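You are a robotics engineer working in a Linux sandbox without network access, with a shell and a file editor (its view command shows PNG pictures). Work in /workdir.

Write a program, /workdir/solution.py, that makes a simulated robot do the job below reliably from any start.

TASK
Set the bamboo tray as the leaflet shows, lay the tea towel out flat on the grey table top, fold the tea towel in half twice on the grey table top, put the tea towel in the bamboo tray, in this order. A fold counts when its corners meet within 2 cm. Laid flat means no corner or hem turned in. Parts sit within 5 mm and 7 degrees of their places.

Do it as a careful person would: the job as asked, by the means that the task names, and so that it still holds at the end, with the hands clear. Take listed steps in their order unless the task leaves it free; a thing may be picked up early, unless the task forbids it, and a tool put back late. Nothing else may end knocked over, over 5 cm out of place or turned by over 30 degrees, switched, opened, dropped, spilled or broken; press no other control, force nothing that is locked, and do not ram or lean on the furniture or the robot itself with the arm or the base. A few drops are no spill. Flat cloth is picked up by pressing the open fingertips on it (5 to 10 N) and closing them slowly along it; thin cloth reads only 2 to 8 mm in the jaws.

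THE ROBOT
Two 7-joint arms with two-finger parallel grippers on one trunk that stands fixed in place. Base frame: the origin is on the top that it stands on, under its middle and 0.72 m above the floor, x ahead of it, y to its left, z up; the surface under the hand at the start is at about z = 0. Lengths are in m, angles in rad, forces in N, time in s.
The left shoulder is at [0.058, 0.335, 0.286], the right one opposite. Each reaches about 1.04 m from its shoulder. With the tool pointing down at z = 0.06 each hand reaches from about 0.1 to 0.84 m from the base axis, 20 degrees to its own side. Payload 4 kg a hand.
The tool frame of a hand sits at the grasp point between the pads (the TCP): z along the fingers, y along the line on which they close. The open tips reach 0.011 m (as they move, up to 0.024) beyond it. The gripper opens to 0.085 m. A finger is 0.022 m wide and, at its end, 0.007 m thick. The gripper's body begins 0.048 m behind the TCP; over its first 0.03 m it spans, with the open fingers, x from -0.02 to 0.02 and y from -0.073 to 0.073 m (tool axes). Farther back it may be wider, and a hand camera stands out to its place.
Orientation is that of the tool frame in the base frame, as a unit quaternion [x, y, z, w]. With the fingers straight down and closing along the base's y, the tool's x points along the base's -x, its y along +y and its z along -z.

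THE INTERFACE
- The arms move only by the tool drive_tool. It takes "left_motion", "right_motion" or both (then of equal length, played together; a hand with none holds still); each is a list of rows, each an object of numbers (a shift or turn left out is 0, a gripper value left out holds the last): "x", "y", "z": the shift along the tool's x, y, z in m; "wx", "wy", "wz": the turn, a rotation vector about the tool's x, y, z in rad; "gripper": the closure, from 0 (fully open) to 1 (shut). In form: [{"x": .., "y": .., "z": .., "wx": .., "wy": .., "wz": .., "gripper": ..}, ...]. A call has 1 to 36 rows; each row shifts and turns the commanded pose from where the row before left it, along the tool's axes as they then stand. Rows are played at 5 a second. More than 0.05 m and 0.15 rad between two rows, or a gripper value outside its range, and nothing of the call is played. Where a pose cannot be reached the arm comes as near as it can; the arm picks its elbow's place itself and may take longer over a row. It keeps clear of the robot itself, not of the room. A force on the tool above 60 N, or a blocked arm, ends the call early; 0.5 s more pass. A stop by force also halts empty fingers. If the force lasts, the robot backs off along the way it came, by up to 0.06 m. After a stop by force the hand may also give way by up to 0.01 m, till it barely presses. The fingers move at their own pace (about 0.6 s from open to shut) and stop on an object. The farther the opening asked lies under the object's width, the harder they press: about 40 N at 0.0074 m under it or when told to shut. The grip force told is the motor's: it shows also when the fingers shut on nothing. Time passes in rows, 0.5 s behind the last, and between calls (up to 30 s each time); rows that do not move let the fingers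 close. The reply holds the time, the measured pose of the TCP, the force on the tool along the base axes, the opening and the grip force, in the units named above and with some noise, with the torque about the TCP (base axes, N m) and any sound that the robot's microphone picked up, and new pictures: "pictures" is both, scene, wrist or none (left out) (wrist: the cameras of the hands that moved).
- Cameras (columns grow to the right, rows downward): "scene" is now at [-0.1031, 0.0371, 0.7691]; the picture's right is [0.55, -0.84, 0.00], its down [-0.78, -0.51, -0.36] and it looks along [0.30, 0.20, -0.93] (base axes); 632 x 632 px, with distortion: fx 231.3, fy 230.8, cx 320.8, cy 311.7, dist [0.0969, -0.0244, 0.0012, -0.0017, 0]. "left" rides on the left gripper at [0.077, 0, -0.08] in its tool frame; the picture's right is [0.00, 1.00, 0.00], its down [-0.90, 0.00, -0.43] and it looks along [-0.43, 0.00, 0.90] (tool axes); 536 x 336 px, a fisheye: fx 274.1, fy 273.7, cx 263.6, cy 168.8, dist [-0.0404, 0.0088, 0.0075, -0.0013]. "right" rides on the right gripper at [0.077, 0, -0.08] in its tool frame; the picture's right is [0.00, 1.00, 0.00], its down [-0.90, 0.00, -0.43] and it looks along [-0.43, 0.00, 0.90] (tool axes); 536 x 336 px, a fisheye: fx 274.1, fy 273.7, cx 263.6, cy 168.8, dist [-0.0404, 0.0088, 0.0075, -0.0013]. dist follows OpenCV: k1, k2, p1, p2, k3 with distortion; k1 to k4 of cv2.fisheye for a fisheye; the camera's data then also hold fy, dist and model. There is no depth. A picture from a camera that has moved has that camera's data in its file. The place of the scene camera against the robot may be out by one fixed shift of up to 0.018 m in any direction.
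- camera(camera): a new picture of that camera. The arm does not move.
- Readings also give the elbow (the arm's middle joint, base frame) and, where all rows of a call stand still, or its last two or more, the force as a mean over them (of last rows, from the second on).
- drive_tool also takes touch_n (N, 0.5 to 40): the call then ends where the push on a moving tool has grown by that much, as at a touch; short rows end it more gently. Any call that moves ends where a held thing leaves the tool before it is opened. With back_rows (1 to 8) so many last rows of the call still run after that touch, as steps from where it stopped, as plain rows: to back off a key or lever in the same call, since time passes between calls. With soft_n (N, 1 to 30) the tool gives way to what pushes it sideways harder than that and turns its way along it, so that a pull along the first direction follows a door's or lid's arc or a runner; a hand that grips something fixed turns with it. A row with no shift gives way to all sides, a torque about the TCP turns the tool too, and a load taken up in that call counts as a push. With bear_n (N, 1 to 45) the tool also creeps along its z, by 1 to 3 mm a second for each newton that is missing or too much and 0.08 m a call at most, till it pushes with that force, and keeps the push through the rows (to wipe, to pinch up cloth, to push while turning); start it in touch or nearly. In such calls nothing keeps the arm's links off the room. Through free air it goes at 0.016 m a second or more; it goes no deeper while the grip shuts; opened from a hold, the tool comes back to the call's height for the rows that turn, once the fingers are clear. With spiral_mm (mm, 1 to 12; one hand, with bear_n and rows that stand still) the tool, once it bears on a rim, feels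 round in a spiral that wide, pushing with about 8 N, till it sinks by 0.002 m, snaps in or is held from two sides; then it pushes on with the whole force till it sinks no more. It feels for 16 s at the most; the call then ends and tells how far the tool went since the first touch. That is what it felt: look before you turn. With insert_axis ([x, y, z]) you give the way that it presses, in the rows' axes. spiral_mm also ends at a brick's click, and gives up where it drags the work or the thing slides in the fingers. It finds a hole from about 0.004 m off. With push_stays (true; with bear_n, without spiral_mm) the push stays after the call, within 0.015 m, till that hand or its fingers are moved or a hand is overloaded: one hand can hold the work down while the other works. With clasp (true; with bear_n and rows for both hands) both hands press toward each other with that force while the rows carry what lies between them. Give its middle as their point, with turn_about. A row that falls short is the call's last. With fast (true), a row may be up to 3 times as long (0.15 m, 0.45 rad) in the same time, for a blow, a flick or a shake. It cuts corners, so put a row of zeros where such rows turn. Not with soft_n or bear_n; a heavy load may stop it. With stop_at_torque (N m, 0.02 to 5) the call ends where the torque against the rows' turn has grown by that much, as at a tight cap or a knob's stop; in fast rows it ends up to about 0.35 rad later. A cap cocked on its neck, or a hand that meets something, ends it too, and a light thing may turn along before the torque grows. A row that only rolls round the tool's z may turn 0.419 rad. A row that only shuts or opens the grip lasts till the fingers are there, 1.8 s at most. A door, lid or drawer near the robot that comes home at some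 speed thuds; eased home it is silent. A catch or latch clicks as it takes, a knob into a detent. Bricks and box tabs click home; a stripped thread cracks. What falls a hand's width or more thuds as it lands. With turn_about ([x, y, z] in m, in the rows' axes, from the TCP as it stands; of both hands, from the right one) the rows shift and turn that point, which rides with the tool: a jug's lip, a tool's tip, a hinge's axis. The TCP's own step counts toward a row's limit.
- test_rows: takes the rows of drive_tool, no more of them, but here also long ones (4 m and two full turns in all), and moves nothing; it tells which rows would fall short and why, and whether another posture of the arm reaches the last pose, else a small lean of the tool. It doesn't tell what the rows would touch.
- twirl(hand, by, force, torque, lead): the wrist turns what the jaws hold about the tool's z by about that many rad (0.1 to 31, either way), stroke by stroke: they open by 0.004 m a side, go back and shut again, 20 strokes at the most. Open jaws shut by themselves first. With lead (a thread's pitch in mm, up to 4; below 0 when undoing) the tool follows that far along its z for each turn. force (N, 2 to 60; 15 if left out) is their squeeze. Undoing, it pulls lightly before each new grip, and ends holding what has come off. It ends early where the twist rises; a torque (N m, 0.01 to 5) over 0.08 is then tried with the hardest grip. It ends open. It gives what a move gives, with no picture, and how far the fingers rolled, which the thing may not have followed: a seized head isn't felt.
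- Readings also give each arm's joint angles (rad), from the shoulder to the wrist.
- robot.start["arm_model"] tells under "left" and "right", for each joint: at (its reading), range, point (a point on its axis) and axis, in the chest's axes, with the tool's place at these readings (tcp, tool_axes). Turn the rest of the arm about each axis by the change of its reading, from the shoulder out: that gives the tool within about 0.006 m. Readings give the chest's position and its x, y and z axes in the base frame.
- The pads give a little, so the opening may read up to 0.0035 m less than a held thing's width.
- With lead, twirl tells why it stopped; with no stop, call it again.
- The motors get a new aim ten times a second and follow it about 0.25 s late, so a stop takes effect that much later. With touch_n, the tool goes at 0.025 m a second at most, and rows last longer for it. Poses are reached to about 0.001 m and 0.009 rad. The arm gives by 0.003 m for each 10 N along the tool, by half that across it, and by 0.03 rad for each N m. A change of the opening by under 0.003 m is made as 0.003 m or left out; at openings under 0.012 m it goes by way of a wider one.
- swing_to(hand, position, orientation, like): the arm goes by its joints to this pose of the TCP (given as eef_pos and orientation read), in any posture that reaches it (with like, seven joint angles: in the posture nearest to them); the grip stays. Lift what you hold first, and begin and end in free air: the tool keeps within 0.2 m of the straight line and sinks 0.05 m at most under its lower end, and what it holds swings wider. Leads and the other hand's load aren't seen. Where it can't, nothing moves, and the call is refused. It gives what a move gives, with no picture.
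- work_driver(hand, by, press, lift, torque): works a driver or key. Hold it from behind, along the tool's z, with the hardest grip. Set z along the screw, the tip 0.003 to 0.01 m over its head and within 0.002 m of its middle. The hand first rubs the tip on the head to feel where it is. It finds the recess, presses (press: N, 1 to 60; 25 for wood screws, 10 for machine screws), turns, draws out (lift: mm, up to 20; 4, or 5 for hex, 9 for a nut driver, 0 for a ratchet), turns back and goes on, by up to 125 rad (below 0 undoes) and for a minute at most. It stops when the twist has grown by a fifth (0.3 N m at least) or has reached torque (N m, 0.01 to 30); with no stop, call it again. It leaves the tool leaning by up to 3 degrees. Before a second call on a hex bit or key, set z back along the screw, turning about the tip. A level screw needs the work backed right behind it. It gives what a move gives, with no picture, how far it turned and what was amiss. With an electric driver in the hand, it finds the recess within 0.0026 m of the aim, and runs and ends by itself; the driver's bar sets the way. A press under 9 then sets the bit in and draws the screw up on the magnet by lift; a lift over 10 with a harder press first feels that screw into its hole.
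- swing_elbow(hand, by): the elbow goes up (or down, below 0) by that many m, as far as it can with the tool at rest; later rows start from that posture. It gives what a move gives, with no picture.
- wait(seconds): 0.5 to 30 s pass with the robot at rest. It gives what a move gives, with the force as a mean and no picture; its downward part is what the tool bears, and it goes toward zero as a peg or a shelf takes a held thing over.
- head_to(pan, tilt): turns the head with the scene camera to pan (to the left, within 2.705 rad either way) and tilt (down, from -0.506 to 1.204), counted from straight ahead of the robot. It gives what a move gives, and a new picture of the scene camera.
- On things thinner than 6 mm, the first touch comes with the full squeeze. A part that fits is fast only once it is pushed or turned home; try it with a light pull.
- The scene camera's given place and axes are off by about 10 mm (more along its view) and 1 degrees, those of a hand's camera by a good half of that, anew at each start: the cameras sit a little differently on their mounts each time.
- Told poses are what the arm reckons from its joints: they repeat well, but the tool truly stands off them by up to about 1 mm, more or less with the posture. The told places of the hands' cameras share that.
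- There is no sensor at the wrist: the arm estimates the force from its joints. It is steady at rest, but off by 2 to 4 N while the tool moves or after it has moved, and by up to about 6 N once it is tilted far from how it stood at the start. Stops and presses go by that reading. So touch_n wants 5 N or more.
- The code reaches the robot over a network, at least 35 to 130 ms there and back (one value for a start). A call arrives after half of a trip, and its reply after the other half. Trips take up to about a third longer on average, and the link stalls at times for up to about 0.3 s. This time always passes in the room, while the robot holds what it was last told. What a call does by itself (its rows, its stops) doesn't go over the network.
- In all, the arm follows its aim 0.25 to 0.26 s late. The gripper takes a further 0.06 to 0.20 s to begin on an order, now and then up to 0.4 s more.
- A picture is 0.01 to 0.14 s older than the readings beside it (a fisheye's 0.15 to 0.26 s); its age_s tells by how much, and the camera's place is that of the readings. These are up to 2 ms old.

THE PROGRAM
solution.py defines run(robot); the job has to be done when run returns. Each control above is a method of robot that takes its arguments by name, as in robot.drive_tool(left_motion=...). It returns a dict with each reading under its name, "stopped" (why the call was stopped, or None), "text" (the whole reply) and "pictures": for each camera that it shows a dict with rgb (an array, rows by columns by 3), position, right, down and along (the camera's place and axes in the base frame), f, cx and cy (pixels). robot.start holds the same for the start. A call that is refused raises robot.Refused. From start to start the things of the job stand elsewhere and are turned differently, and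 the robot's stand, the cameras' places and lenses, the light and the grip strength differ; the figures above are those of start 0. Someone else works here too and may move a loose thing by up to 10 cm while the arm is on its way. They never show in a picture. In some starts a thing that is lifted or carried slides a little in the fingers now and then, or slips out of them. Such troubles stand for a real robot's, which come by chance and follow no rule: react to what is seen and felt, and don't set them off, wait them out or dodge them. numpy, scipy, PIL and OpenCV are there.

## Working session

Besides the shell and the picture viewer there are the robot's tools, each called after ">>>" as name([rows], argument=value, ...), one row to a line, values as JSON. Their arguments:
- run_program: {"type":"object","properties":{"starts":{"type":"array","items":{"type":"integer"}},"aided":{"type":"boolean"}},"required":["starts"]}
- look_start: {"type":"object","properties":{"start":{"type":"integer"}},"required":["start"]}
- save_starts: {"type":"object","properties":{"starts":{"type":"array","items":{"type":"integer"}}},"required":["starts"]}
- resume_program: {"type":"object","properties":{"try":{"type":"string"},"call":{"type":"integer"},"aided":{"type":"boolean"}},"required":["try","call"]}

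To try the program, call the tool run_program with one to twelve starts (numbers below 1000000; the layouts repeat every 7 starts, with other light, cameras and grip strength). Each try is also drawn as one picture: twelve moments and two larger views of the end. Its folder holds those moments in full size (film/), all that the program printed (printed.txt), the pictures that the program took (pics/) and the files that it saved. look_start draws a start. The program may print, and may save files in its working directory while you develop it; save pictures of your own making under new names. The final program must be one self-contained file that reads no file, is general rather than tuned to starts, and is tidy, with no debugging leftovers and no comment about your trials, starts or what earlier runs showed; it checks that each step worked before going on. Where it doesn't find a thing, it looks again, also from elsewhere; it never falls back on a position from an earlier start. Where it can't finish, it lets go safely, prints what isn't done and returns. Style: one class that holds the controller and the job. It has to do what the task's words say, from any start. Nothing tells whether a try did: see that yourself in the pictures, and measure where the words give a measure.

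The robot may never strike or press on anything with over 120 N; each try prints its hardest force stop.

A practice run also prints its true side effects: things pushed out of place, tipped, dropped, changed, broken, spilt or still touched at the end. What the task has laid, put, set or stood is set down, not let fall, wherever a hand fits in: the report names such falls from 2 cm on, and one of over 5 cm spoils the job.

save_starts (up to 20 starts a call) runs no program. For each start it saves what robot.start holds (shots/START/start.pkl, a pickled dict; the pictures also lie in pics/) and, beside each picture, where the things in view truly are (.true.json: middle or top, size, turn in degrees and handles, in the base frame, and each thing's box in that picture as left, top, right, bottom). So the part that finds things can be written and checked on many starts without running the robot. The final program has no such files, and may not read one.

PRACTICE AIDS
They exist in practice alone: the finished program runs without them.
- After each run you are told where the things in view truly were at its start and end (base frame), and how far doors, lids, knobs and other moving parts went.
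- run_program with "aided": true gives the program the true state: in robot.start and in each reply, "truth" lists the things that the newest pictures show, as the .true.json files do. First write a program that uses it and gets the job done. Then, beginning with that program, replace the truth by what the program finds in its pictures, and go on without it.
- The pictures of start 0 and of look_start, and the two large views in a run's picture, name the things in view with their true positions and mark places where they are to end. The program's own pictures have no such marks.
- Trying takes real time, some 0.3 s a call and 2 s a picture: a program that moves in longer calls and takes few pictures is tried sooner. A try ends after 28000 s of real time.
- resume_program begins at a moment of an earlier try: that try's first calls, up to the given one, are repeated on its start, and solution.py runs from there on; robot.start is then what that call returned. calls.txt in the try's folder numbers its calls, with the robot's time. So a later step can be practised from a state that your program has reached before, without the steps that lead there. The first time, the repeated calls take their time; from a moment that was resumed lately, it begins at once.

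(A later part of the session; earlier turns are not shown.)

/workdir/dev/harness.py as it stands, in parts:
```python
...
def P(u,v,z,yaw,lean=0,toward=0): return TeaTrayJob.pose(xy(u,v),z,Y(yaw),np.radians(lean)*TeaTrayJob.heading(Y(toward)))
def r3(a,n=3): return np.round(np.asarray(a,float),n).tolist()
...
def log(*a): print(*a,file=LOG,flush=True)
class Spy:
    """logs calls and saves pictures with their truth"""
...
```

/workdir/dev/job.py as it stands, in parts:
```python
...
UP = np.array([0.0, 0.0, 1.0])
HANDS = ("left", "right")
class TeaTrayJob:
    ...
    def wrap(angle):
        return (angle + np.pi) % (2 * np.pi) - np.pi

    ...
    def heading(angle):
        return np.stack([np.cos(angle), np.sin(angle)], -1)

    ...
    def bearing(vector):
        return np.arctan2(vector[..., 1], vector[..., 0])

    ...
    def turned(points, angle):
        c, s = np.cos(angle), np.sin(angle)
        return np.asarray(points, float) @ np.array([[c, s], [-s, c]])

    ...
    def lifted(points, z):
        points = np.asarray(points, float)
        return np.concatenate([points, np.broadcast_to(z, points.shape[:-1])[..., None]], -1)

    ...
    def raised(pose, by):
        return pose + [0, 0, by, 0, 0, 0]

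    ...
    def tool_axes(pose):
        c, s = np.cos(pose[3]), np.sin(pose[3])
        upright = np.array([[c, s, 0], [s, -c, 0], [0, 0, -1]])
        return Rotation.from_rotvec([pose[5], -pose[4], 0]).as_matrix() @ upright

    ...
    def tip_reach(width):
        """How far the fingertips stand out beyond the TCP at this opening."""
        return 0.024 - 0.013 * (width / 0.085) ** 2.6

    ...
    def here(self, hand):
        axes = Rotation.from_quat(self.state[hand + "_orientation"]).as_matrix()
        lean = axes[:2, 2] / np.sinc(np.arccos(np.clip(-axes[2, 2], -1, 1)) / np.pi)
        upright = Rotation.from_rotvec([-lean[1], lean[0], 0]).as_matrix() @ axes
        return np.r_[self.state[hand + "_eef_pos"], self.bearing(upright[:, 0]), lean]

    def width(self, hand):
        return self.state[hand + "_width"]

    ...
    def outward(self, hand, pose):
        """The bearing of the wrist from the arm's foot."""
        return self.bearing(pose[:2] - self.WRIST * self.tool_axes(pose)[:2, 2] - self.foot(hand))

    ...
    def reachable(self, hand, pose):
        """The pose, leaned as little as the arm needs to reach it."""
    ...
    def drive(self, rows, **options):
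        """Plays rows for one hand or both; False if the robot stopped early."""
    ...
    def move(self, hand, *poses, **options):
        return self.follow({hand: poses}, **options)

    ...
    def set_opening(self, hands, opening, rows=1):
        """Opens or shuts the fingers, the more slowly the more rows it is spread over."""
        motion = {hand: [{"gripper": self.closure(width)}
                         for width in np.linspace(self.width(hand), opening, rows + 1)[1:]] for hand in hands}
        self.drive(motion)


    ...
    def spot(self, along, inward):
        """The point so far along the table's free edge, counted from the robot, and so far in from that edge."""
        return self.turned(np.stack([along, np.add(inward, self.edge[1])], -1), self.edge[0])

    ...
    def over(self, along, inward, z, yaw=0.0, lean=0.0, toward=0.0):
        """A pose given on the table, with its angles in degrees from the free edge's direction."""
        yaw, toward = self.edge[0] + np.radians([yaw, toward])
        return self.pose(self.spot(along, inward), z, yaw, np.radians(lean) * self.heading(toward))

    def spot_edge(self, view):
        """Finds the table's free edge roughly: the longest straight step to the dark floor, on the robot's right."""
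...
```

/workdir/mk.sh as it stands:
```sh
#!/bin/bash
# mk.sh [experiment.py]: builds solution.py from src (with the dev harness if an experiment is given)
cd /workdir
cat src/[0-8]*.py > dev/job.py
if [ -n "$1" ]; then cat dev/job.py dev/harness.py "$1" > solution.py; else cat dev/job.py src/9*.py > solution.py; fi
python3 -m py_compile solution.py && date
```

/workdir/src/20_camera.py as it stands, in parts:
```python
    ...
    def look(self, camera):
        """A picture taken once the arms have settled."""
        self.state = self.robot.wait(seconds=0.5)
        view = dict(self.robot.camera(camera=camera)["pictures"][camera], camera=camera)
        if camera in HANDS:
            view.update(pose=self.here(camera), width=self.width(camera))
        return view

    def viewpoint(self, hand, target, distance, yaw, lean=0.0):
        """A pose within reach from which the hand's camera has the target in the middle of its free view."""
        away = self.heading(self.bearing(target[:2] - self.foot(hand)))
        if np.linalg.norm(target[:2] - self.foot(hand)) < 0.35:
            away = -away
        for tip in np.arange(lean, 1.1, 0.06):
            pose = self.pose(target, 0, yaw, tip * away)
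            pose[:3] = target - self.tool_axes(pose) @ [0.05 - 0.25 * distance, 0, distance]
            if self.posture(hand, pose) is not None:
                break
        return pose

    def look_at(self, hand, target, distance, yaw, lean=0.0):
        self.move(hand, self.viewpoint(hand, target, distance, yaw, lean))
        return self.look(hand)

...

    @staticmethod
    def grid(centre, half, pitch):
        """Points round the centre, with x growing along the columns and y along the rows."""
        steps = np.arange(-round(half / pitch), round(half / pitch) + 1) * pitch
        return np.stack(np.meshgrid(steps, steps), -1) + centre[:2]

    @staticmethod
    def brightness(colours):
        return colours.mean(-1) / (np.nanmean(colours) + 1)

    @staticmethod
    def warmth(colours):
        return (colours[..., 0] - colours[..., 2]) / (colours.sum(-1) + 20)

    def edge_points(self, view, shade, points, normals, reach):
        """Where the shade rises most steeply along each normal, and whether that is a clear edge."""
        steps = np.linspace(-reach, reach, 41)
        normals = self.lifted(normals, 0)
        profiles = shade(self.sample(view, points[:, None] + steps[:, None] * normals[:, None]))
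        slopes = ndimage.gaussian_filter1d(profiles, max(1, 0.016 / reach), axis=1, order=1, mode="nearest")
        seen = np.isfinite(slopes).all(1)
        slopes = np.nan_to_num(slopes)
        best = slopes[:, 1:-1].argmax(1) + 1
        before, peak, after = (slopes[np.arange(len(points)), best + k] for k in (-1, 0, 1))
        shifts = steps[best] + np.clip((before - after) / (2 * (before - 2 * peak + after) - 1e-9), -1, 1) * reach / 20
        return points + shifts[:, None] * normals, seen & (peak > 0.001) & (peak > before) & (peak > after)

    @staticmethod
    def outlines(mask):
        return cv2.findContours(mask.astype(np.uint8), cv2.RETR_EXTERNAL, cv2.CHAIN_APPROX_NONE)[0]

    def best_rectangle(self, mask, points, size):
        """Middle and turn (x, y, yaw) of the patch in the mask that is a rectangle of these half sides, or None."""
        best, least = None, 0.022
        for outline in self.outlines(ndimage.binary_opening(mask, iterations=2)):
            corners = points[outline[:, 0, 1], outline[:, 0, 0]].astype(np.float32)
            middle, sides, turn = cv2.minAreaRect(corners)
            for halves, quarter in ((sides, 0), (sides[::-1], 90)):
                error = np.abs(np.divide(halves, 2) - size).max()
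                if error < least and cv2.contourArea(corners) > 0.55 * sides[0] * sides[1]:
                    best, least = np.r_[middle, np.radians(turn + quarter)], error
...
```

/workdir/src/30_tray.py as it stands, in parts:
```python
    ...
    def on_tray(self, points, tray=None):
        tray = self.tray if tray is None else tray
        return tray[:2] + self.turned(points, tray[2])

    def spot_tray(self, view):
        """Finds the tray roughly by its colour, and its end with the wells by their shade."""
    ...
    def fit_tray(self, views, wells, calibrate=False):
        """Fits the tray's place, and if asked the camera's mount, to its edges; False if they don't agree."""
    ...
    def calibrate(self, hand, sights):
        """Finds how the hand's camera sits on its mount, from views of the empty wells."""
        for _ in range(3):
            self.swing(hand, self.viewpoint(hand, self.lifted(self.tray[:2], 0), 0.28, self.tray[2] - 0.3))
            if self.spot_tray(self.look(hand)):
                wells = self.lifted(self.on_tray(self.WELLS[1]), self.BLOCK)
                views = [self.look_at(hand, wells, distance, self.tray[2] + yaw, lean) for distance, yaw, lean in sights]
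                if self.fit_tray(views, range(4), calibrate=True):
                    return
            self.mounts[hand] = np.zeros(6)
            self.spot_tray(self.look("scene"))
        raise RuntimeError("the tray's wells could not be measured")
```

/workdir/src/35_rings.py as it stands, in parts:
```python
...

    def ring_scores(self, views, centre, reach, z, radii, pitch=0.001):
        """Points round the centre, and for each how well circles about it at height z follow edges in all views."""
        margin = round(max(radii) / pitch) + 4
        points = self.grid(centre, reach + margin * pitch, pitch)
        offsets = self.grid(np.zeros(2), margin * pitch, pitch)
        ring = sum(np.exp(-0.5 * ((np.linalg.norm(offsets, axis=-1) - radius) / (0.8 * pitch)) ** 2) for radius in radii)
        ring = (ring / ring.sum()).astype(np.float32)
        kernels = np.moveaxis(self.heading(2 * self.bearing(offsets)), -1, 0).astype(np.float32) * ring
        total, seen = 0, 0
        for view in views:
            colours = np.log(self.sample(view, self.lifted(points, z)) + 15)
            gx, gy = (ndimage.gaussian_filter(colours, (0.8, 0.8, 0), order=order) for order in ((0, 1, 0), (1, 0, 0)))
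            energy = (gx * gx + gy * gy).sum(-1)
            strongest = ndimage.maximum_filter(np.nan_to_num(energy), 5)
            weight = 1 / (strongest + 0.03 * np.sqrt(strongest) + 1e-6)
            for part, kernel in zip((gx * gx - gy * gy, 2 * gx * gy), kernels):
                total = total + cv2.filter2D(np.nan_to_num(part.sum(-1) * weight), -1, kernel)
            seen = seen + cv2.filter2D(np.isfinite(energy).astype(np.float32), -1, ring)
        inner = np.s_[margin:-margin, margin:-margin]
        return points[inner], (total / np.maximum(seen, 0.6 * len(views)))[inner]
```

```bash
cd /workdir; cat > src/05_init.py <<'EOF'
    WRIST = 0.31

    # The tray in its own axes: half sides, heights, and the wells from the largest to the smallest.
    TRAY = np.array([0.13, 0.16])
    RIM, BLOCK, FLOOR = 0.024, 0.018, 0.006
    WELLS = np.array([[-0.0931, 0.1155], [-0.0143, 0.1155], [0.0534, 0.1155], [0.1063, 0.1155]])
    WELL_RADII = (0.0288, 0.0208, 0.0167, 0.0116)
    RECESS = np.array([0.0, -0.041])
    BOARD = np.array([0.115, 0.075])

    # The parts in the leaflet's order. A part is known by the circles (rings) that it shows at the
    # height rim; it is gripped with the fingertips depth below its top, and ends with its foot at seat.
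    PARTS = {
        "cup": dict(height=0.062, rim=0.062, rings=(0.0283, 0.024), grip=0.055, depth=0.03, well=0, seat=0.006),
        "infuser": dict(height=0.052, rim=0.052, rings=(0.029, 0.0272), grip=0.058, depth=0.013, well=0, seat=0.026,
                        into="cup"),
        "lid": dict(height=0.029, rim=0.011, rings=(0.0293,), grip=0.0156, depth=0.014, well=0, seat=0.071,
                    into="infuser"),
        "bowl": dict(height=0.042, rim=0.042, rings=(0.029, 0.026), grip=0.0565, depth=0.018, well=1, seat=0.006,
                     tint=(-1.0, 2.0, -1.0)),
        "jar": dict(height=0.052, rim=0.051, rings=(0.015,), grip=0.031, depth=0.026, well=2, seat=0.006),
        "timer": dict(height=0.072, rim=0.072, rings=(0.0108,), grip=0.022, depth=0.028, well=3, seat=0.006,
                      tint=(-0.5, 0.0, 0.5)),
    }

    def __init__(self, robot):
        self.robot = robot
        self.state = robot.start
        self.arms = robot.start["arm_model"]
        self.mounts = {camera: np.zeros(6) for camera in HANDS + ("scene",)}
        self.edge = None
        self.tray = None
        self.loose = {}
        self.placed = []

EOF
python3 - <<'EOF'
s=open('src/35_rings.py').read()
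s=s.replace("def ring_scores(self, views, centre, reach, z, radii, pitch=0.001):","def ring_scores(self, views, centre, reach, z, radii, tint=None):")
s=s.replace("        margin = round(max(radii) / pitch) + 4\n","        pitch = 0.001\n        margin = round(max(radii) / pitch) + 4\n")
s=s.replace("            gx, gy = (","            if tint is not None:\n                colours = (colours @ np.float32(tint))[..., None]\n            gx, gy = (")
s+='''
    @staticmethod
    def peak(points, scores):
        """The place and the height of the highest score."""
        top = points.reshape(-1, 2)[scores.argmax()]
        weights = np.maximum(scores - 0.8 * scores.max(), 0) * (np.linalg.norm(points - top, axis=-1) < 0.003) + 1e-12
        return np.average(points, (0, 1), np.dstack([weights] * 2)), scores.max()

    def part_scores(self, views, name, foot, reach):
        part = self.PARTS[name]
        return self.ring_scores(views, foot, reach, foot[2] + part["rim"], part["rings"], part.get("tint"))

    def part_near(self, views, name, foot, reach=0.008):
        """Where the part's foot stands if that is close to the given place, else None."""
        place, score = self.peak(*self.part_scores(views, name, foot, reach))
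        self.note('near',name,place-foot[:2],score)
        return np.r_[place, foot[2]] if score > 0.22 and np.abs(place - foot[:2]).max() < reach - 0.002 else None

    def seat_of(self, name):
        part = self.PARTS[name]
        return np.r_[self.on_tray(self.WELLS[part["well"]]), part["seat"]]

    def standing(self):
        """The foot of each part that is known to stand somewhere."""
        return {**self.loose, **{name: self.seat_of(name) for name in self.placed}}

    def find_parts(self, target, wanted):
        """Looks round the target from three sides for the parts that are not yet placed, the plainest first."""
        yaw = self.bearing(target - self.foot("left"))
        views = [self.look_at("left", self.lifted(target, 0.03), 0.24, yaw + turn) for turn in (1.4, 0, -1.4)]
        self.loose = {}
        for name in ("lid", "timer", "cup", "bowl", "jar", "infuser"):
            if name in self.placed:
                continue
            finds = []
            for z in (0.0, self.FLOOR):
                points, scores = self.part_scores(views, name, self.lifted(target, z), 0.2)
                for other, foot in self.standing().items():
                    apart = self.PARTS[name]["rings"][0] + self.PARTS[other]["rings"][0] - 0.012
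                    scores[np.linalg.norm(points - foot[:2], axis=-1) < apart] = 0
                place, score = self.peak(points, scores)
                finds.append((score, *place, z))
            self.note('find',name,*max(finds))
            if max(finds)[0] > 0.25:
                self.loose[name] = np.array(max(finds)[1:])
        return wanted in self.loose

    def search_parts(self, wanted, last_seen):
        """Finds the part: near where it was last seen, else anywhere on the free table."""
        others = [self.spot(along, inward) for along, inward in ((0.3, 0.14), (0.55, 0.2), (0.2, 0.3), (0.45, 0.3))]
        if not any(self.find_parts(target[:2], wanted) for target in [last_seen] + others):
            raise RuntimeError(f"the {wanted} was not found standing on the table")

    def hand_points(self, pose, width):
        """Points on the fingers, the gripper's body and its camera."""
        gap, tip = width / 2, self.tip_reach(width)
        slices = [(0.011, gap, tip), (0.011, gap + 0.007, tip), (0.011, gap + 0.016, tip - 0.038),
                  (0.02, 0.6 * gap + 0.042, -0.042), (0.02, 0.073, -0.05), (0.035, 0.035, -0.05), (0.035, 0, -0.05)]
        points = [[x, y, z] for half, out, z in slices for x in (-half, 0, half) for y in (-out, out)]
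        points += [[x, y, -0.065] for x in (0.055, 0.08, 0.1) for y in (-0.022, 0, 0.022)]
        return pose[:3] + np.array(points) @ self.tool_axes(pose).T

    def clearance(self, points, but=()):
        """The least gap between the points and the tray's rim or a standing part."""
        inside = np.abs(self.turned(points[:, :2] - self.tray[:2], -self.tray[2])) - self.TRAY
        gaps = [np.maximum(np.abs(inside.max(1) + 0.005) - 0.005, points[:, 2] - self.RIM)]
        for name, foot in self.standing().items():
            if name not in but:
                part = self.PARTS[name]
                gaps.append(np.maximum(np.linalg.norm(points[:, :2] - foot[:2], axis=1) - part["rings"][0],
                                       points[:, 2] - foot[2] - part["height"]))
        return np.min(gaps)

    def roomy_yaw(self, tcp, width, liked, but):
        """The yaw near the liked one that leaves the left hand the most room at this place."""
        def merit(turn):
            pose = self.pose(tcp, tcp[2], liked + turn)
            twist = abs(self.wrap(pose[3] - self.outward("left", pose)))
            return min(self.clearance(self.hand_points(pose, width), but), 0.012) - 0.002 * abs(turn) - (twist > 2.7)

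        return liked + max(np.radians(np.arange(-180, 180, 10)), key=merit)

    def carrying_height(self, name, start, end):
        """How high the part's foot has to be to pass from start to end."""
        way = np.linspace(start[:2], end[:2], 40)
        tops = [foot[2] + self.PARTS[other]["height"] for other, foot in self.standing().items() if other != name
                and np.linalg.norm(way - foot[:2], axis=1).min() < self.PARTS[other]["rings"][0] + 0.05]
        return max(tops + [self.RIM]) + 0.016

    def rise(self, hand, z):
        pose = self.here(hand)
        self.move(hand, self.reachable(hand, self.pose(pose, max(z, pose[2]), pose[3], pose[4:])), step=0.03)

    def pick_part(self, name):
        """Grips the part where it stands; gives its foot's place in the tool's axes, or None if it isn't held."""
        part, foot = self.PARTS[name], self.loose[name]
        opening = min(0.085, part["grip"] + 0.024)
        above = part["height"] - part["depth"] + self.tip_reach(part["grip"])
        yaw = self.roomy_yaw(foot + above * UP, opening, self.tray[2] - 0.5, [name])
        hover = self.pose(foot[:2] - 0.012 * self.heading(yaw), max(0.11, foot[2] + part["height"] + 0.055), yaw)
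        self.rise("left", 0.15)
        self.move("left", self.pose(hover, 0.15, yaw), hover, opening=opening)
        foot = self.part_near([self.look("left")], name, foot)
        if foot is None:
            return None
        self.move("left", self.pose(foot, hover[2] - 0.012, yaw))
        if not self.move("left", self.pose(foot, foot[2] + above, yaw), step=0.005, touch_n=7):
            return None
        self.set_opening(["left"], 0, rows=4)
        view = self.look("left")
        foot = self.part_near([view], name, foot)
        if foot is None or abs(self.width("left") - part["grip"]) > 0.004:
            self.set_opening(["left"], opening, rows=2)
            return None
        del self.loose[name]
        return (foot - view["pose"][:3]) @ self.tool_axes(view["pose"]) * [1, 0, 1]

    def holding(self, held, foot, yaw):
        """The upright pose that puts the foot of the held part at this place."""
        pose = self.pose(foot, foot[2], yaw)
        pose[:3] -= self.tool_axes(pose) @ held
        return pose

    def slid(self, view, name, held):
        """The held part's foot in the tool's axes, after whatever it has slid down the fingers."""
        axes = self.tool_axes(view["pose"])
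        tries = [held + [0, 0, slide] for slide in np.arange(-0.002, self.PARTS[name]["depth"], 0.001)]
        return max(tries, key=lambda foot: self.part_scores([view], name, view["pose"][:3] + axes @ foot, 0)[1].max())

    def opening_for(self, view, name):
        """The middle of the well or vessel that takes the part, if it shows where it is expected."""
        part, seat = self.PARTS[name], self.seat_of(name)
        if "into" in part:
            return self.part_near([view], part["into"], self.seat_of(part["into"]))
        place, score = self.peak(*self.ring_scores([view], seat, 0.008, self.BLOCK, [self.WELL_RADII[part["well"]]]))
        self.note('well',name,place-seat[:2],score)
        return place if score > 0.22 and np.abs(place - seat[:2]).max() < 0.006 else None

    def free_wells(self):
        return [well for well in range(4) if all(self.PARTS[name]["well"] != well for name in self.placed)]

    def find_tray(self):
        """Finds the tray anew, from high above."""
        for turn in (-0.3, -1.5, 1.0):
            view = self.look_at("left", self.lifted(self.tray[:2], 0), 0.32, self.edge[0] + turn)
            if self.spot_tray(view) and self.fit_tray([view], ()):
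                return
        raise RuntimeError("the tray was not found")

    def place_part(self, name, held):
        """Carries the held part to its seat and lets it go there; False if it was lost on the way."""
        part = self.PARTS[name]
        mouth = self.BLOCK if "into" not in part else self.seat_of(part["into"])[2] + self.PARTS[part["into"]]["height"]
        for _ in range(4):
            seat = self.seat_of(name)
            yaw = self.roomy_yaw(seat + held[2] * UP, part["grip"] + 0.02, self.tray[2], ["cup", "infuser"] * ("into" in part))
            before = self.on_tray(self.WELLS[part["well"]] - [0.01, 0.085])
            pose = self.here("left")
            high = max(self.carrying_height(name, pose, before), mouth + 0.016)
            self.rise("left", high + held[2])
            self.move("left", self.holding(held, self.lifted(before, high), yaw), step=0.03)
            if high > mouth + 0.03:
                self.move("left", self.holding(held, self.lifted(before, mouth + 0.025), yaw), step=0.02)
            view = self.look("left")
            if abs(self.width("left") - part["grip"]) > 0.006:
                return False
            held = self.slid(view, name, held)
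            target = self.opening_for(view, name)
            if target is None:
                self.find_tray()
                continue
            self.note('held',name,held)
            self.move("left", self.holding(held, self.lifted(target[:2], mouth + 0.016), yaw),
                      self.holding(held, self.lifted(target[:2], mouth + 0.008), yaw), step=0.02)
            self.move("left", self.holding(held, self.lifted(target[:2], seat[2] - 0.006), yaw), step=0.002, touch_n=5)
            short = self.here("left")[2] - held[2] - seat[2]
            self.note('short',name,short)
            if 0.004 < short < mouth - seat[2] + 0.004:
                self.drive({"left": [{}, {}]}, bear_n=8, spiral_mm=3)
                short = self.here("left")[2] - held[2] - seat[2]
                self.note('short',name,short)
            if abs(short) < 0.004:
                self.set_opening(["left"], part["grip"] + 0.02, rows=3)
                return True
        self.set_down_part(name, held)
        return False

    def set_down_part(self, name, held):
        pass

    def is_seated(self, name):
        """Looks whether the part sits in its place."""
        seat = self.seat_of(name)
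        pose = self.here("left")
        self.move("left", self.pose(pose, seat[2] + self.PARTS[name]["height"] + 0.07, pose[3]), step=0.02)
        view = self.look("left")
        if not self.fit_tray([view], [well for well in self.free_wells() if well != self.PARTS[name]["well"]]):
            self.find_tray()
        self.note('tray',self.tray)
        foot = self.part_near([view], name, self.seat_of(name))
        return foot is not None and np.linalg.norm(foot - self.seat_of(name)) < 0.004

    def set_part(self, name):
        last_seen = self.loose.get(name, self.spot(0.3, 0.14))
        for _ in range(5):
            if name not in self.loose:
                self.rise("left", 0.18)
                self.search_parts(name, last_seen)
            last_seen = self.loose[name]
            held = self.pick_part(name)
            if held is None:
                self.loose.pop(name, None)
            elif self.place_part(name, held) and self.is_seated(name):
                self.placed.append(name)
                return
            else:
                last_seen = self.here("left")
        raise RuntimeError(f"the {name} could not be set in its place")

    def note(self, *a):
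        log('NOTE', *[x if isinstance(x, str) else r3(x, 4) for x in a])
'''
open('src/35_rings.py','w').write(s)
s=open('src/30_tray.py').read()
s=s.replace('''                wells = self.lifted(self.on_tray(self.WELLS[1]), self.BLOCK)
                views = [self.look_at(hand, wells, distance, self.tray[2] + yaw, lean) for distance, yaw, lean in sights]
''','''                views = [self.look_at(hand, self.lifted(self.on_tray(target), self.BLOCK), distance, self.tray[2] + yaw)
                         for *target, distance, yaw in sights]
''')
open('src/30_tray.py','w').write(s)
s=open('src/20_camera.py').read()
s=s.replace("def viewpoint(self, hand, target, distance, yaw, lean=0.0):","def viewpoint(self, hand, target, distance, yaw):").replace("np.arange(lean, 1.1, 0.06)","np.arange(0, 1.1, 0.06)").replace("def look_at(self, hand, target, distance, yaw, lean=0.0):","def look_at(self, hand, target, distance, yaw):").replace("distance, yaw, lean))","distance, yaw))")
open('src/20_camera.py','w').write(s)
EOF
cat > src/80_job.py <<'EOF'

    # ------------------------------------------------------------------ the job

    def survey(self):
        """Finds the table's edge and the tray, and calibrates both hand cameras on the tray."""
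        view = self.look("scene")
        if not (self.spot_tray(view) and self.spot_edge(view)):
            raise RuntimeError("the tray or the table's edge was not found")
        self.move("left", self.raised(self.here("left"), 0.05), self.reachable("left", self.over(0.82, 0.36, 0.34)))
        self.calibrate("right", [(-0.1, 0.02, 0.18, -1.6), (0.04, 0.12, 0.13, -0.8), (-0.09, 0.12, 0.13, 0),
                                 (0.02, 0.1, 0.13, 0.9), (-0.14, 0.18, 0.2, 1.7)])
        self.move("right", self.over(0.02, -0.08, 0.3, -45))
        self.calibrate("left", [(0.0, 0.0, 0.18, 1.7), (0.08, 0.11, 0.11, 1.0), (-0.02, 0.11, 0.11, 0),
                                (0.12, 0.04, 0.16, -1.2), (-0.06, 0.11, 0.11, -2.2), (-0.14, 0.08, 0.18, -3.0)])
        self.note('CAL',self.tray,self.mounts['left'],self.mounts['right'])

    def set_tray(self):
        self.search_parts("cup", self.spot(0.3, 0.14))
        for name in self.PARTS:
            self.set_part(name)
EOF
cat > dev/e22.py <<'EOF'
def run(robot):
    r=Spy(robot); j=r.job=TeaTrayJob(r); L='left'; R='right'
    j.survey(); j.set_tray()
    j.move(L,P(0.62,-0.06,0.2,0)); j.look(L)
EOF
./mk.sh dev/e22.py
```

```text
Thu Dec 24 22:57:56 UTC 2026
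```

>>> run_program(starts=[4,5,11], aided=true)

```text
start 4: the program crashed; ended at 216 s after 142 calls; force stops 0; side effects: none; picture: runs/031_start4/film.png
truly, at the start (base frame, m): brewing cup middle [0.408, 0.124, 0.037], turned 40.0 degrees; steel infuser middle [0.286, 0.02, 0.032], turned 40.0 degrees; china lid middle [0.408, 0.016, 0.021], turned 40.0 degrees; tasting bowl middle [0.339, -0.042, 0.027], turned 40.0 degrees; sample jar middle [0.471, 0.065, 0.032], turned 40.0 degrees; sand timer middle [0.344, 0.076, 0.042], turned 40.0 degrees; tea towel middle [0.588, 0.655, 0.017], its own corners [[0.648, 0.542, 0.001], [0.746, 0.611, 0.001], [0.558, 0.821, 0.001], [0.446, 0.727, 0.001]], 43% lying open; grey table top top [0.235, 0.289, 0.0], turned -135.0 degrees; bamboo tray top [0.589, 0.309, 0.006], turned 45.0 degrees; short parts board middle [0.373, 0.041, 0.003], turned 40.0 degrees; bamboo tray middle [0.56, 0.338, 0.012], turned 45.0 degrees; tasting leaflet middle [0.189, 0.62, 0.133], turned 41.0 degrees
truly, at the end (base frame, m): brewing cup middle [0.407, 0.128, 0.037], turned 41.0 degrees; steel infuser middle [0.286, 0.02, 0.032], turned 40.0 degrees; china lid middle [0.408, 0.016, 0.021], turned 40.0 degrees; tasting bowl middle [0.339, -0.042, 0.027], turned 40.0 degrees; sample jar middle [0.471, 0.065, 0.032], turned 40.0 degrees; sand timer middle [0.344, 0.076, 0.042], turned 40.0 degrees; tea towel middle [0.588, 0.655, 0.017], its own corners [[0.648, 0.542, 0.001], [0.746, 0.611, 0.001], [0.558, 0.821, 0.001], [0.446, 0.727, 0.001]], 43% lying open; grey table top top [0.235, 0.289, 0.0], turned -135.0 degrees; bamboo tray top [0.589, 0.309, 0.006], turned 45.0 degrees; short parts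 board middle [0.373, 0.041, 0.003], turned 40.0 degrees; bamboo tray middle [0.56, 0.338, 0.012], turned 45.0 degrees
solution.py:306: RuntimeWarning: Mean of empty slice
  return colours.mean(-1) / (np.nanmean(colours) + 1)
Traceback (most recent call last):
  File "solution.py", line 834, in run
    j.survey(); j.set_tray()
                ~~~~~~~~~~^^
  File "solution.py", line 731, in set_tray
    self.set_part(name)
    ~~~~~~~~~~~~~^^^^^^
  File "solution.py", line 708, in set_part
    raise RuntimeError(f"the {name} could not be set in its place")
RuntimeError: the cup could not be set in its place

start 5: the program crashed; ended at 419 s after 293 calls; force stops 0; side effects: none; picture: runs/031_start5/film.png
truly, at the start (base frame, m): brewing cup middle [0.388, 0.118, 0.037], turned 35.0 degrees; steel infuser middle [0.258, 0.025, 0.032], turned 35.0 degrees; china lid middle [0.379, 0.01, 0.021], turned 35.0 degrees; tasting bowl middle [0.306, -0.042, 0.027], turned 35.0 degrees; sample jar middle [0.446, 0.054, 0.032], turned 35.0 degrees; sand timer middle [0.32, 0.075, 0.042], turned 35.0 degrees; tea towel middle [0.588, 0.655, 0.017], its own corners [[0.648, 0.542, 0.001], [0.746, 0.611, 0.001], [0.558, 0.821, 0.001], [0.446, 0.727, 0.001]], 43% lying open; grey table top top [0.235, 0.289, 0.0], turned -135.0 degrees; bamboo tray top [0.589, 0.309, 0.006], turned 45.0 degrees; tasting leaflet middle [0.223, 0.575, 0.133], turned 53.0 degrees; short parts board middle [0.346, 0.039, 0.003], turned 35.0 degrees; bamboo tray middle [0.56, 0.338, 0.012], turned 45.0 degrees
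truly, at the end (base frame, m): brewing cup middle [0.414, 0.353, 0.037], turned 64.0 degrees; steel infuser middle [0.414, 0.352, 0.052], turned 98.0 degrees; china lid middle [0.415, 0.351, 0.086], turned 60.0 degrees; tasting bowl middle [0.468, 0.408, 0.027], turned 64.0 degrees; sample jar middle [0.518, 0.458, 0.032], turned 71.0 degrees; sand timer middle [0.321, 0.075, 0.042], turned 35.0 degrees; tea towel middle [0.588, 0.655, 0.017], its own corners [[0.648, 0.542, 0.001], [0.746, 0.611, 0.001], [0.558, 0.821, 0.001], [0.446, 0.727, 0.001]], 43% lying open; grey table top top [0.235, 0.289, 0.0], turned -135.0 degrees; bamboo tray top [0.589, 0.309, 0.006], turned 45.0 degrees; short parts board middle [0.346, 0.039, 0.003], turned 35.0 degrees; bamboo tray middle [0.56, 0.338, 0.012], turned 45.0 degrees
solution.py:306: RuntimeWarning: Mean of empty slice
  return colours.mean(-1) / (np.nanmean(colours) + 1)
Traceback (most recent call last):
  File "solution.py", line 834, in run
    j.survey(); j.set_tray()
                ~~~~~~~~~~^^
  File "solution.py", line 731, in set_tray
    self.set_part(name)
    ~~~~~~~~~~~~~^^^^^^
  File "solution.py", line 708, in set_part
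    raise RuntimeError(f"the {name} could not be set in its place")
RuntimeError: the timer could not be set in its place

start 11: the program crashed; ended at 349 s after 239 calls; force stops 0; side effects: none; picture: runs/031_start11/film.png
truly, at the start (base frame, m): brewing cup middle [0.408, 0.124, 0.037], turned 40.0 degrees; steel infuser middle [0.286, 0.02, 0.032], turned 40.0 degrees; china lid middle [0.408, 0.016, 0.021], turned 40.0 degrees; tasting bowl middle [0.339, -0.042, 0.027], turned 40.0 degrees; sample jar middle [0.471, 0.065, 0.032], turned 40.0 degrees; sand timer middle [0.344, 0.076, 0.042], turned 40.0 degrees; tea towel middle [0.588, 0.655, 0.017], its own corners [[0.648, 0.542, 0.001], [0.746, 0.611, 0.001], [0.558, 0.821, 0.001], [0.446, 0.727, 0.001]], 43% lying open; grey table top top [0.235, 0.289, 0.0], turned -135.0 degrees; bamboo tray top [0.589, 0.309, 0.006], turned 45.0 degrees; short parts board middle [0.373, 0.041, 0.003], turned 40.0 degrees; tasting leaflet middle [0.189, 0.62, 0.133], turned 41.0 degrees; bamboo tray middle [0.56, 0.338, 0.012], turned 45.0 degrees
truly, at the end (base frame, m): brewing cup middle [0.414, 0.354, 0.037], turned 69.0 degrees; steel infuser middle [0.413, 0.354, 0.052], turned 89.0 degrees; china lid middle [0.414, 0.354, 0.086], turned 69.0 degrees; tasting bowl middle [0.468, 0.41, 0.027], turned 69.0 degrees; sample jar middle [0.517, 0.458, 0.032], turned 69.0 degrees; sand timer middle [0.343, 0.078, 0.042], turned 40.0 degrees; tea towel middle [0.588, 0.655, 0.017], its own corners [[0.648, 0.542, 0.001], [0.746, 0.611, 0.001], [0.558, 0.821, 0.001], [0.446, 0.727, 0.001]], 43% lying open; grey table top top [0.235, 0.289, 0.0], turned -135.0 degrees; bamboo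 tray top [0.589, 0.309, 0.006], turned 45.0 degrees; short parts board middle [0.373, 0.041, 0.003], turned 40.0 degrees; bamboo tray middle [0.56, 0.338, 0.012], turned 45.0 degrees
solution.py:306: RuntimeWarning: Mean of empty slice
  return colours.mean(-1) / (np.nanmean(colours) + 1)
Traceback (most recent call last):
  File "solution.py", line 834, in run
    j.survey(); j.set_tray()
                ~~~~~~~~~~^^
  File "solution.py", line 731, in set_tray
    self.set_part(name)
    ~~~~~~~~~~~~~^^^^^^
  File "solution.py", line 708, in set_part
    raise RuntimeError(f"the {name} could not be set in its place")
RuntimeError: the timer could not be set in its place
```

```bash
cd /workdir; for s in 4 5 11; do echo == $s; grep -E "NOTE|REFUSED|reach|spiral" runs/031_start$s/log.txt | cut -c1-170 | sed 's/NOTE //' | tr '\n' ';' | tr -d ','; cat runs/031_start$s/printed.txt | head; done
```

```text
== 4
CAL [0.5594 0.3386 0.786] [-0.0035 -0.0037 0.0146 0.0077 0.0157 -0.0009] [-0.005 0.0032 -0.0095 -0.0049 0.0015 0.0024];find lid 0.6164 0.4063 0.0166 0.006;find timer 0.394 0.3428 0.0764 0.006;find cup 0.5421 0.4069 0.1243 0.006;find bowl 0.3253 0.3378 -0.0417 0.006;find jar 0.3705 0.4692 0.0663 0.006;find infuser 0.3747 0.2861 0.0209 0.006;near cup [0.0001 0.0003] 0.4902;near cup [0.0001 0.0007] 0.1798;find lid 0.5839 0.4064 0.0168 0.006;find timer 0.3936 0.3425 0.0762 0.006;find cup 0.5517 0.4065 0.1253 0.006;find bowl 0.2937 0.3369 -0.0429 0.006;find jar 0.3463 0.4693 0.0663 0.006;find infuser 0.3451 0.2858 0.0214 0.006;near cup [0.0002 0.0002] 0.4966;near cup [0.0004 0.0001] 0.1534;find lid 0.6037 0.4062 0.0169 0.006;find timer 0.3967 0.3424 0.0761 0.006;find cup 0.545 0.4062 0.1258 0.006;find bowl 0.3007 0.337 -0.0428 0.006;find jar 0.3746 0.4691 0.0663 0.006;find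 infuser 0.3494 0.2857 0.0216 0.006;near cup [0.0005 0.0003] 0.4751;near cup [-0.0 0.0] 0.1719;find lid 0.6091 0.4064 0.017 0.006;find timer 0.402 0.3422 0.0762 0.006;find cup 0.5535 0.4061 0.1264 0.006;find bowl 0.2918 0.3369 -0.0431 0.006;find jar 0.3733 0.4692 0.0663 0.006;find infuser 0.3294 0.2858 0.0211 0.006;near cup [0.0005 0.0003] 0.4751;near cup [0.0002 0.0006] 0.1569;find lid 0.5953 0.4063 0.0169 0.006;find timer 0.3973 0.3423 0.0761 0.006;find cup 0.5472 0.4058 0.1271 0.006;find bowl 0.2985 0.3367 -0.0428 0.006;find jar 0.3526 0.4691 0.0661 0.006;find infuser 0.3457 0.2857 0.0213 0.006;near cup [0.0006 0.0002] 0.4835;near cup [-0.0002 0.0009] 0.1576;solution.py:306: RuntimeWarning: Mean of empty slice
  return colours.mean(-1) / (np.nanmean(colours) + 1)
Traceback (most recent call last):
  File "solution.py", line 834, in run
    j.survey(); j.set_tray()
                ~~~~~~~~~~^^
== 5
CAL [0.5609 0.3378 0.787] [0.0008 -0.0011 -0.0061 -0.0123 0.0003 -0.0001] [-0.0061 -0.0 0.0034 0.0004 0.0129 -0.0044];find lid 0.6288 0.3793 0.0105 0.006;find timer 0.4126 0.3208 0.0747 0.006;find cup 0.5409 0.3885 0.1176 0.006;find bowl 0.3166 0.306 -0.0418 0.006;find jar 0.3815 0.4462 0.0547 0.006;find infuser 0.4093 0.2601 0.0242 0.006;near cup [-0.0003 -0.0001] 0.5046;near cup [-0.0 -0.0003] 0.2502;well cup [-0.0002 -0.0003] 0.5465;held cup [-0.0002 0.0 0.0516];short cup 0.0001;tray [0.5624 0.3406 0.8179];near cup [-0.0009 0.0013] 0.5071;near infuser [-0.0007 0.0004] 0.3101;near infuser [-0.0 0.0003] 0.3665;near cup [-0.0011 0.0014] 0.4763;held infuser [-0.0 0.0 0.0586];short infuser -0.0002;tray [0.5626 0.3408 0.8201];near infuser [-0.0013 0.0014] 0.362;near lid [0.0001 -0.0004] 0.6174;near lid [0.0004 -0.0004] 0.5385;near infuser [0.0 -0.0002] 0.3842;held lid [-0.0004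 0.0 0.0381];short lid -0.0002;tray [0.5624 0.3404 0.8163];near lid [0.0007 -0.0011] 0.5535;near bowl [-0.0002 -0.0002] 0.4792;near bowl [0.0 -0.0008] 0.3633;well bowl [0.0002 -0.0004] 0.5389;held bowl [-0.0006 0.0 0.0439];short bowl -0.0;tray [0.5606 0.3377 0.785];near bowl [-0.0004 -0.0014] 0.3335;near jar [-0.0007 -0.0008] 0.4334;near jar [-0.0 -0.0012] 0.2197;find timer 0.3838 0.3212 0.0747 0.006;find jar 0.3796 0.4462 0.0532 0.006;near jar [-0.0005 -0.0006] 0.4029;near jar [-0.0007 -0.0001] 0.1727;find timer 0.3781 0.3212 0.0747 0.006;find jar 0.3897 0.4464 0.053 0.006;near jar [-0.0019 0.0007] 0.0689;find timer 0.3797 0.3212 0.0747 0.006;find jar 0.39 0.3663 0.0882 0.006;near jar [-0.0004 -0.0004] 0.3131;near jar [-0.0002 -0.0002] 0.2325;well jar [0.0001 -0.0002] 0.5635;held jar [-0.0004 0.0 0.0485];short jar 0.0004;tray [0.5605 0.3376 0.7852];near jar [0.0007 -0.0005] 0.4224;near timer [-0.0005 0.0005] 0.4098;near timer [0.001 -0.0017] 0.076;find timer 0.4394 0.3211 0.0747 0.006;near timer [-0.0004 0.0003] 0.4212;near timer [0.001 -0.0015] 0.0832;find timer 0.4344 0.3211 0.0746 0.006;near timer [-0.0003 -0.0001] 0.42;near timer [0.0006 -0.0003] 0.0795;find timer 0.4392 0.3209 0.0746 0.006;near timer [-0.0003 0.0005] 0.4082;near timer [0.001 -0.0019] 0.0708;find timer 0.4325 0.321 0.0745 0.006;near timer [-0.0002 0.0001] 0.4239;near timer [0.001 -0.0016] 0.0809;solution.py:306: RuntimeWarning: Mean of empty slice
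  return colours.mean(-1) / (np.nanmean(colours) + 1)
Traceback (most recent call last):
  File "solution.py", line 834, in run
    j.survey(); j.set_tray()
                ~~~~~~~~~~^^
== 11
CAL [0.5605 0.339 0.7861] [0.0004 -0.0007 0.0041 -0.0142 0.009 0.0021] [0.0039 0.0092 -0.0072 -0.0177 0.0015 0.0059];find lid 0.6425 0.4074 0.0164 0.006;find timer 0.4313 0.3439 0.0759 0.006;find cup 0.5595 0.4077 0.1244 0.006;find bowl 0.3121 0.3391 -0.0422 0.006;find jar 0.3957 0.4702 0.0662 0.006;find infuser 0.3617 0.287 0.0198 0.006;near cup [-0.0002 0.0001] 0.5313;near cup [-0.0004 0.0017] 0.2626;well cup [-0.0001 -0.0004] 0.5104;held cup [-0.0002 0.0 0.0519];short cup -0.0002;tray [0.5604 0.3389 0.7869];near cup [0.0005 0.0007] 0.5055;near infuser [-0.0003 0.0005] 0.3222;near infuser [-0.0 0.0001] 0.3301;near cup [0.0002 0.0008] 0.5263;held infuser [-0.0009 0.0 0.0596];short infuser -0.0011;tray [0.5604 0.3391 0.7861];near infuser [0.0007 0.0021] 0.2877;near lid [0.0003 0.0004] 0.596;near lid [0.0004 0.0008] 0.5376;near infuser [0.0017 0.0001] 0.3072;held lid [-0.0001 0.0 0.0404];short lid -0.0009;tray [0.5618 0.3411 0.8091];near lid [0.0006 0.0021] 0.5526;near bowl [-0.0004 0.0008] 0.4695;near bowl [-0.0005 0.0012] 0.3609;well bowl [0.0005 -0.0003] 0.5186;held bowl [-0.0001 0.0 0.045];short bowl 0.0;tray [0.5603 0.3389 0.784];near bowl [-0.0008 -0.0001] 0.3423;near jar [-0.0001 -0.0006] 0.4198;near jar [-0.0013 0.0015] 0.2504;well jar [0.0004 -0.0002] 0.5239;held jar [0.0002 0.0 0.0491];short jar 0.0095;145 drive_tool t220/214 {'bear_n': 8 'spiral_mm': 3} l[0.6889 -0.0415 0.0542] w0.032 F[0.1 -1.6 0.4] q[-0.5 0.7 -0.3 1.7 0.3 0.7 -0.7] stopped in row 2 (left h;short jar -0.0009;tray [0.5607 0.3393 0.7858];near jar [0.0002 0.0005] 0.4092;near timer [-0.0001 0.0007] 0.4359;near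 timer [0.0004 0.0021] 0.1481;find timer 0.4378 0.3435 0.0775 0.006;near timer [0.0002 0.0004] 0.4394;near timer [-0.0002 0.0014] 0.1326;find timer 0.4561 0.3435 0.0775 0.006;near timer [0.0001 0.0005] 0.4362;near timer [-0.0004 0.002] 0.1397;find timer 0.449 0.3432 0.0777 0.006;near timer [0.0004 0.0005] 0.4266;near timer [0.0002 0.0013] 0.1428;find timer 0.4538 0.3432 0.0785 0.006;near timer [0.0003 0.0003] 0.4444;near timer [0.0001 0.0019] 0.1454;solution.py:306: RuntimeWarning: Mean of empty slice
  return colours.mean(-1) / (np.nanmean(colours) + 1)
Traceback (most recent call last):
  File "solution.py", line 834, in run
    j.survey(); j.set_tray()
                ~~~~~~~~~~^^
```

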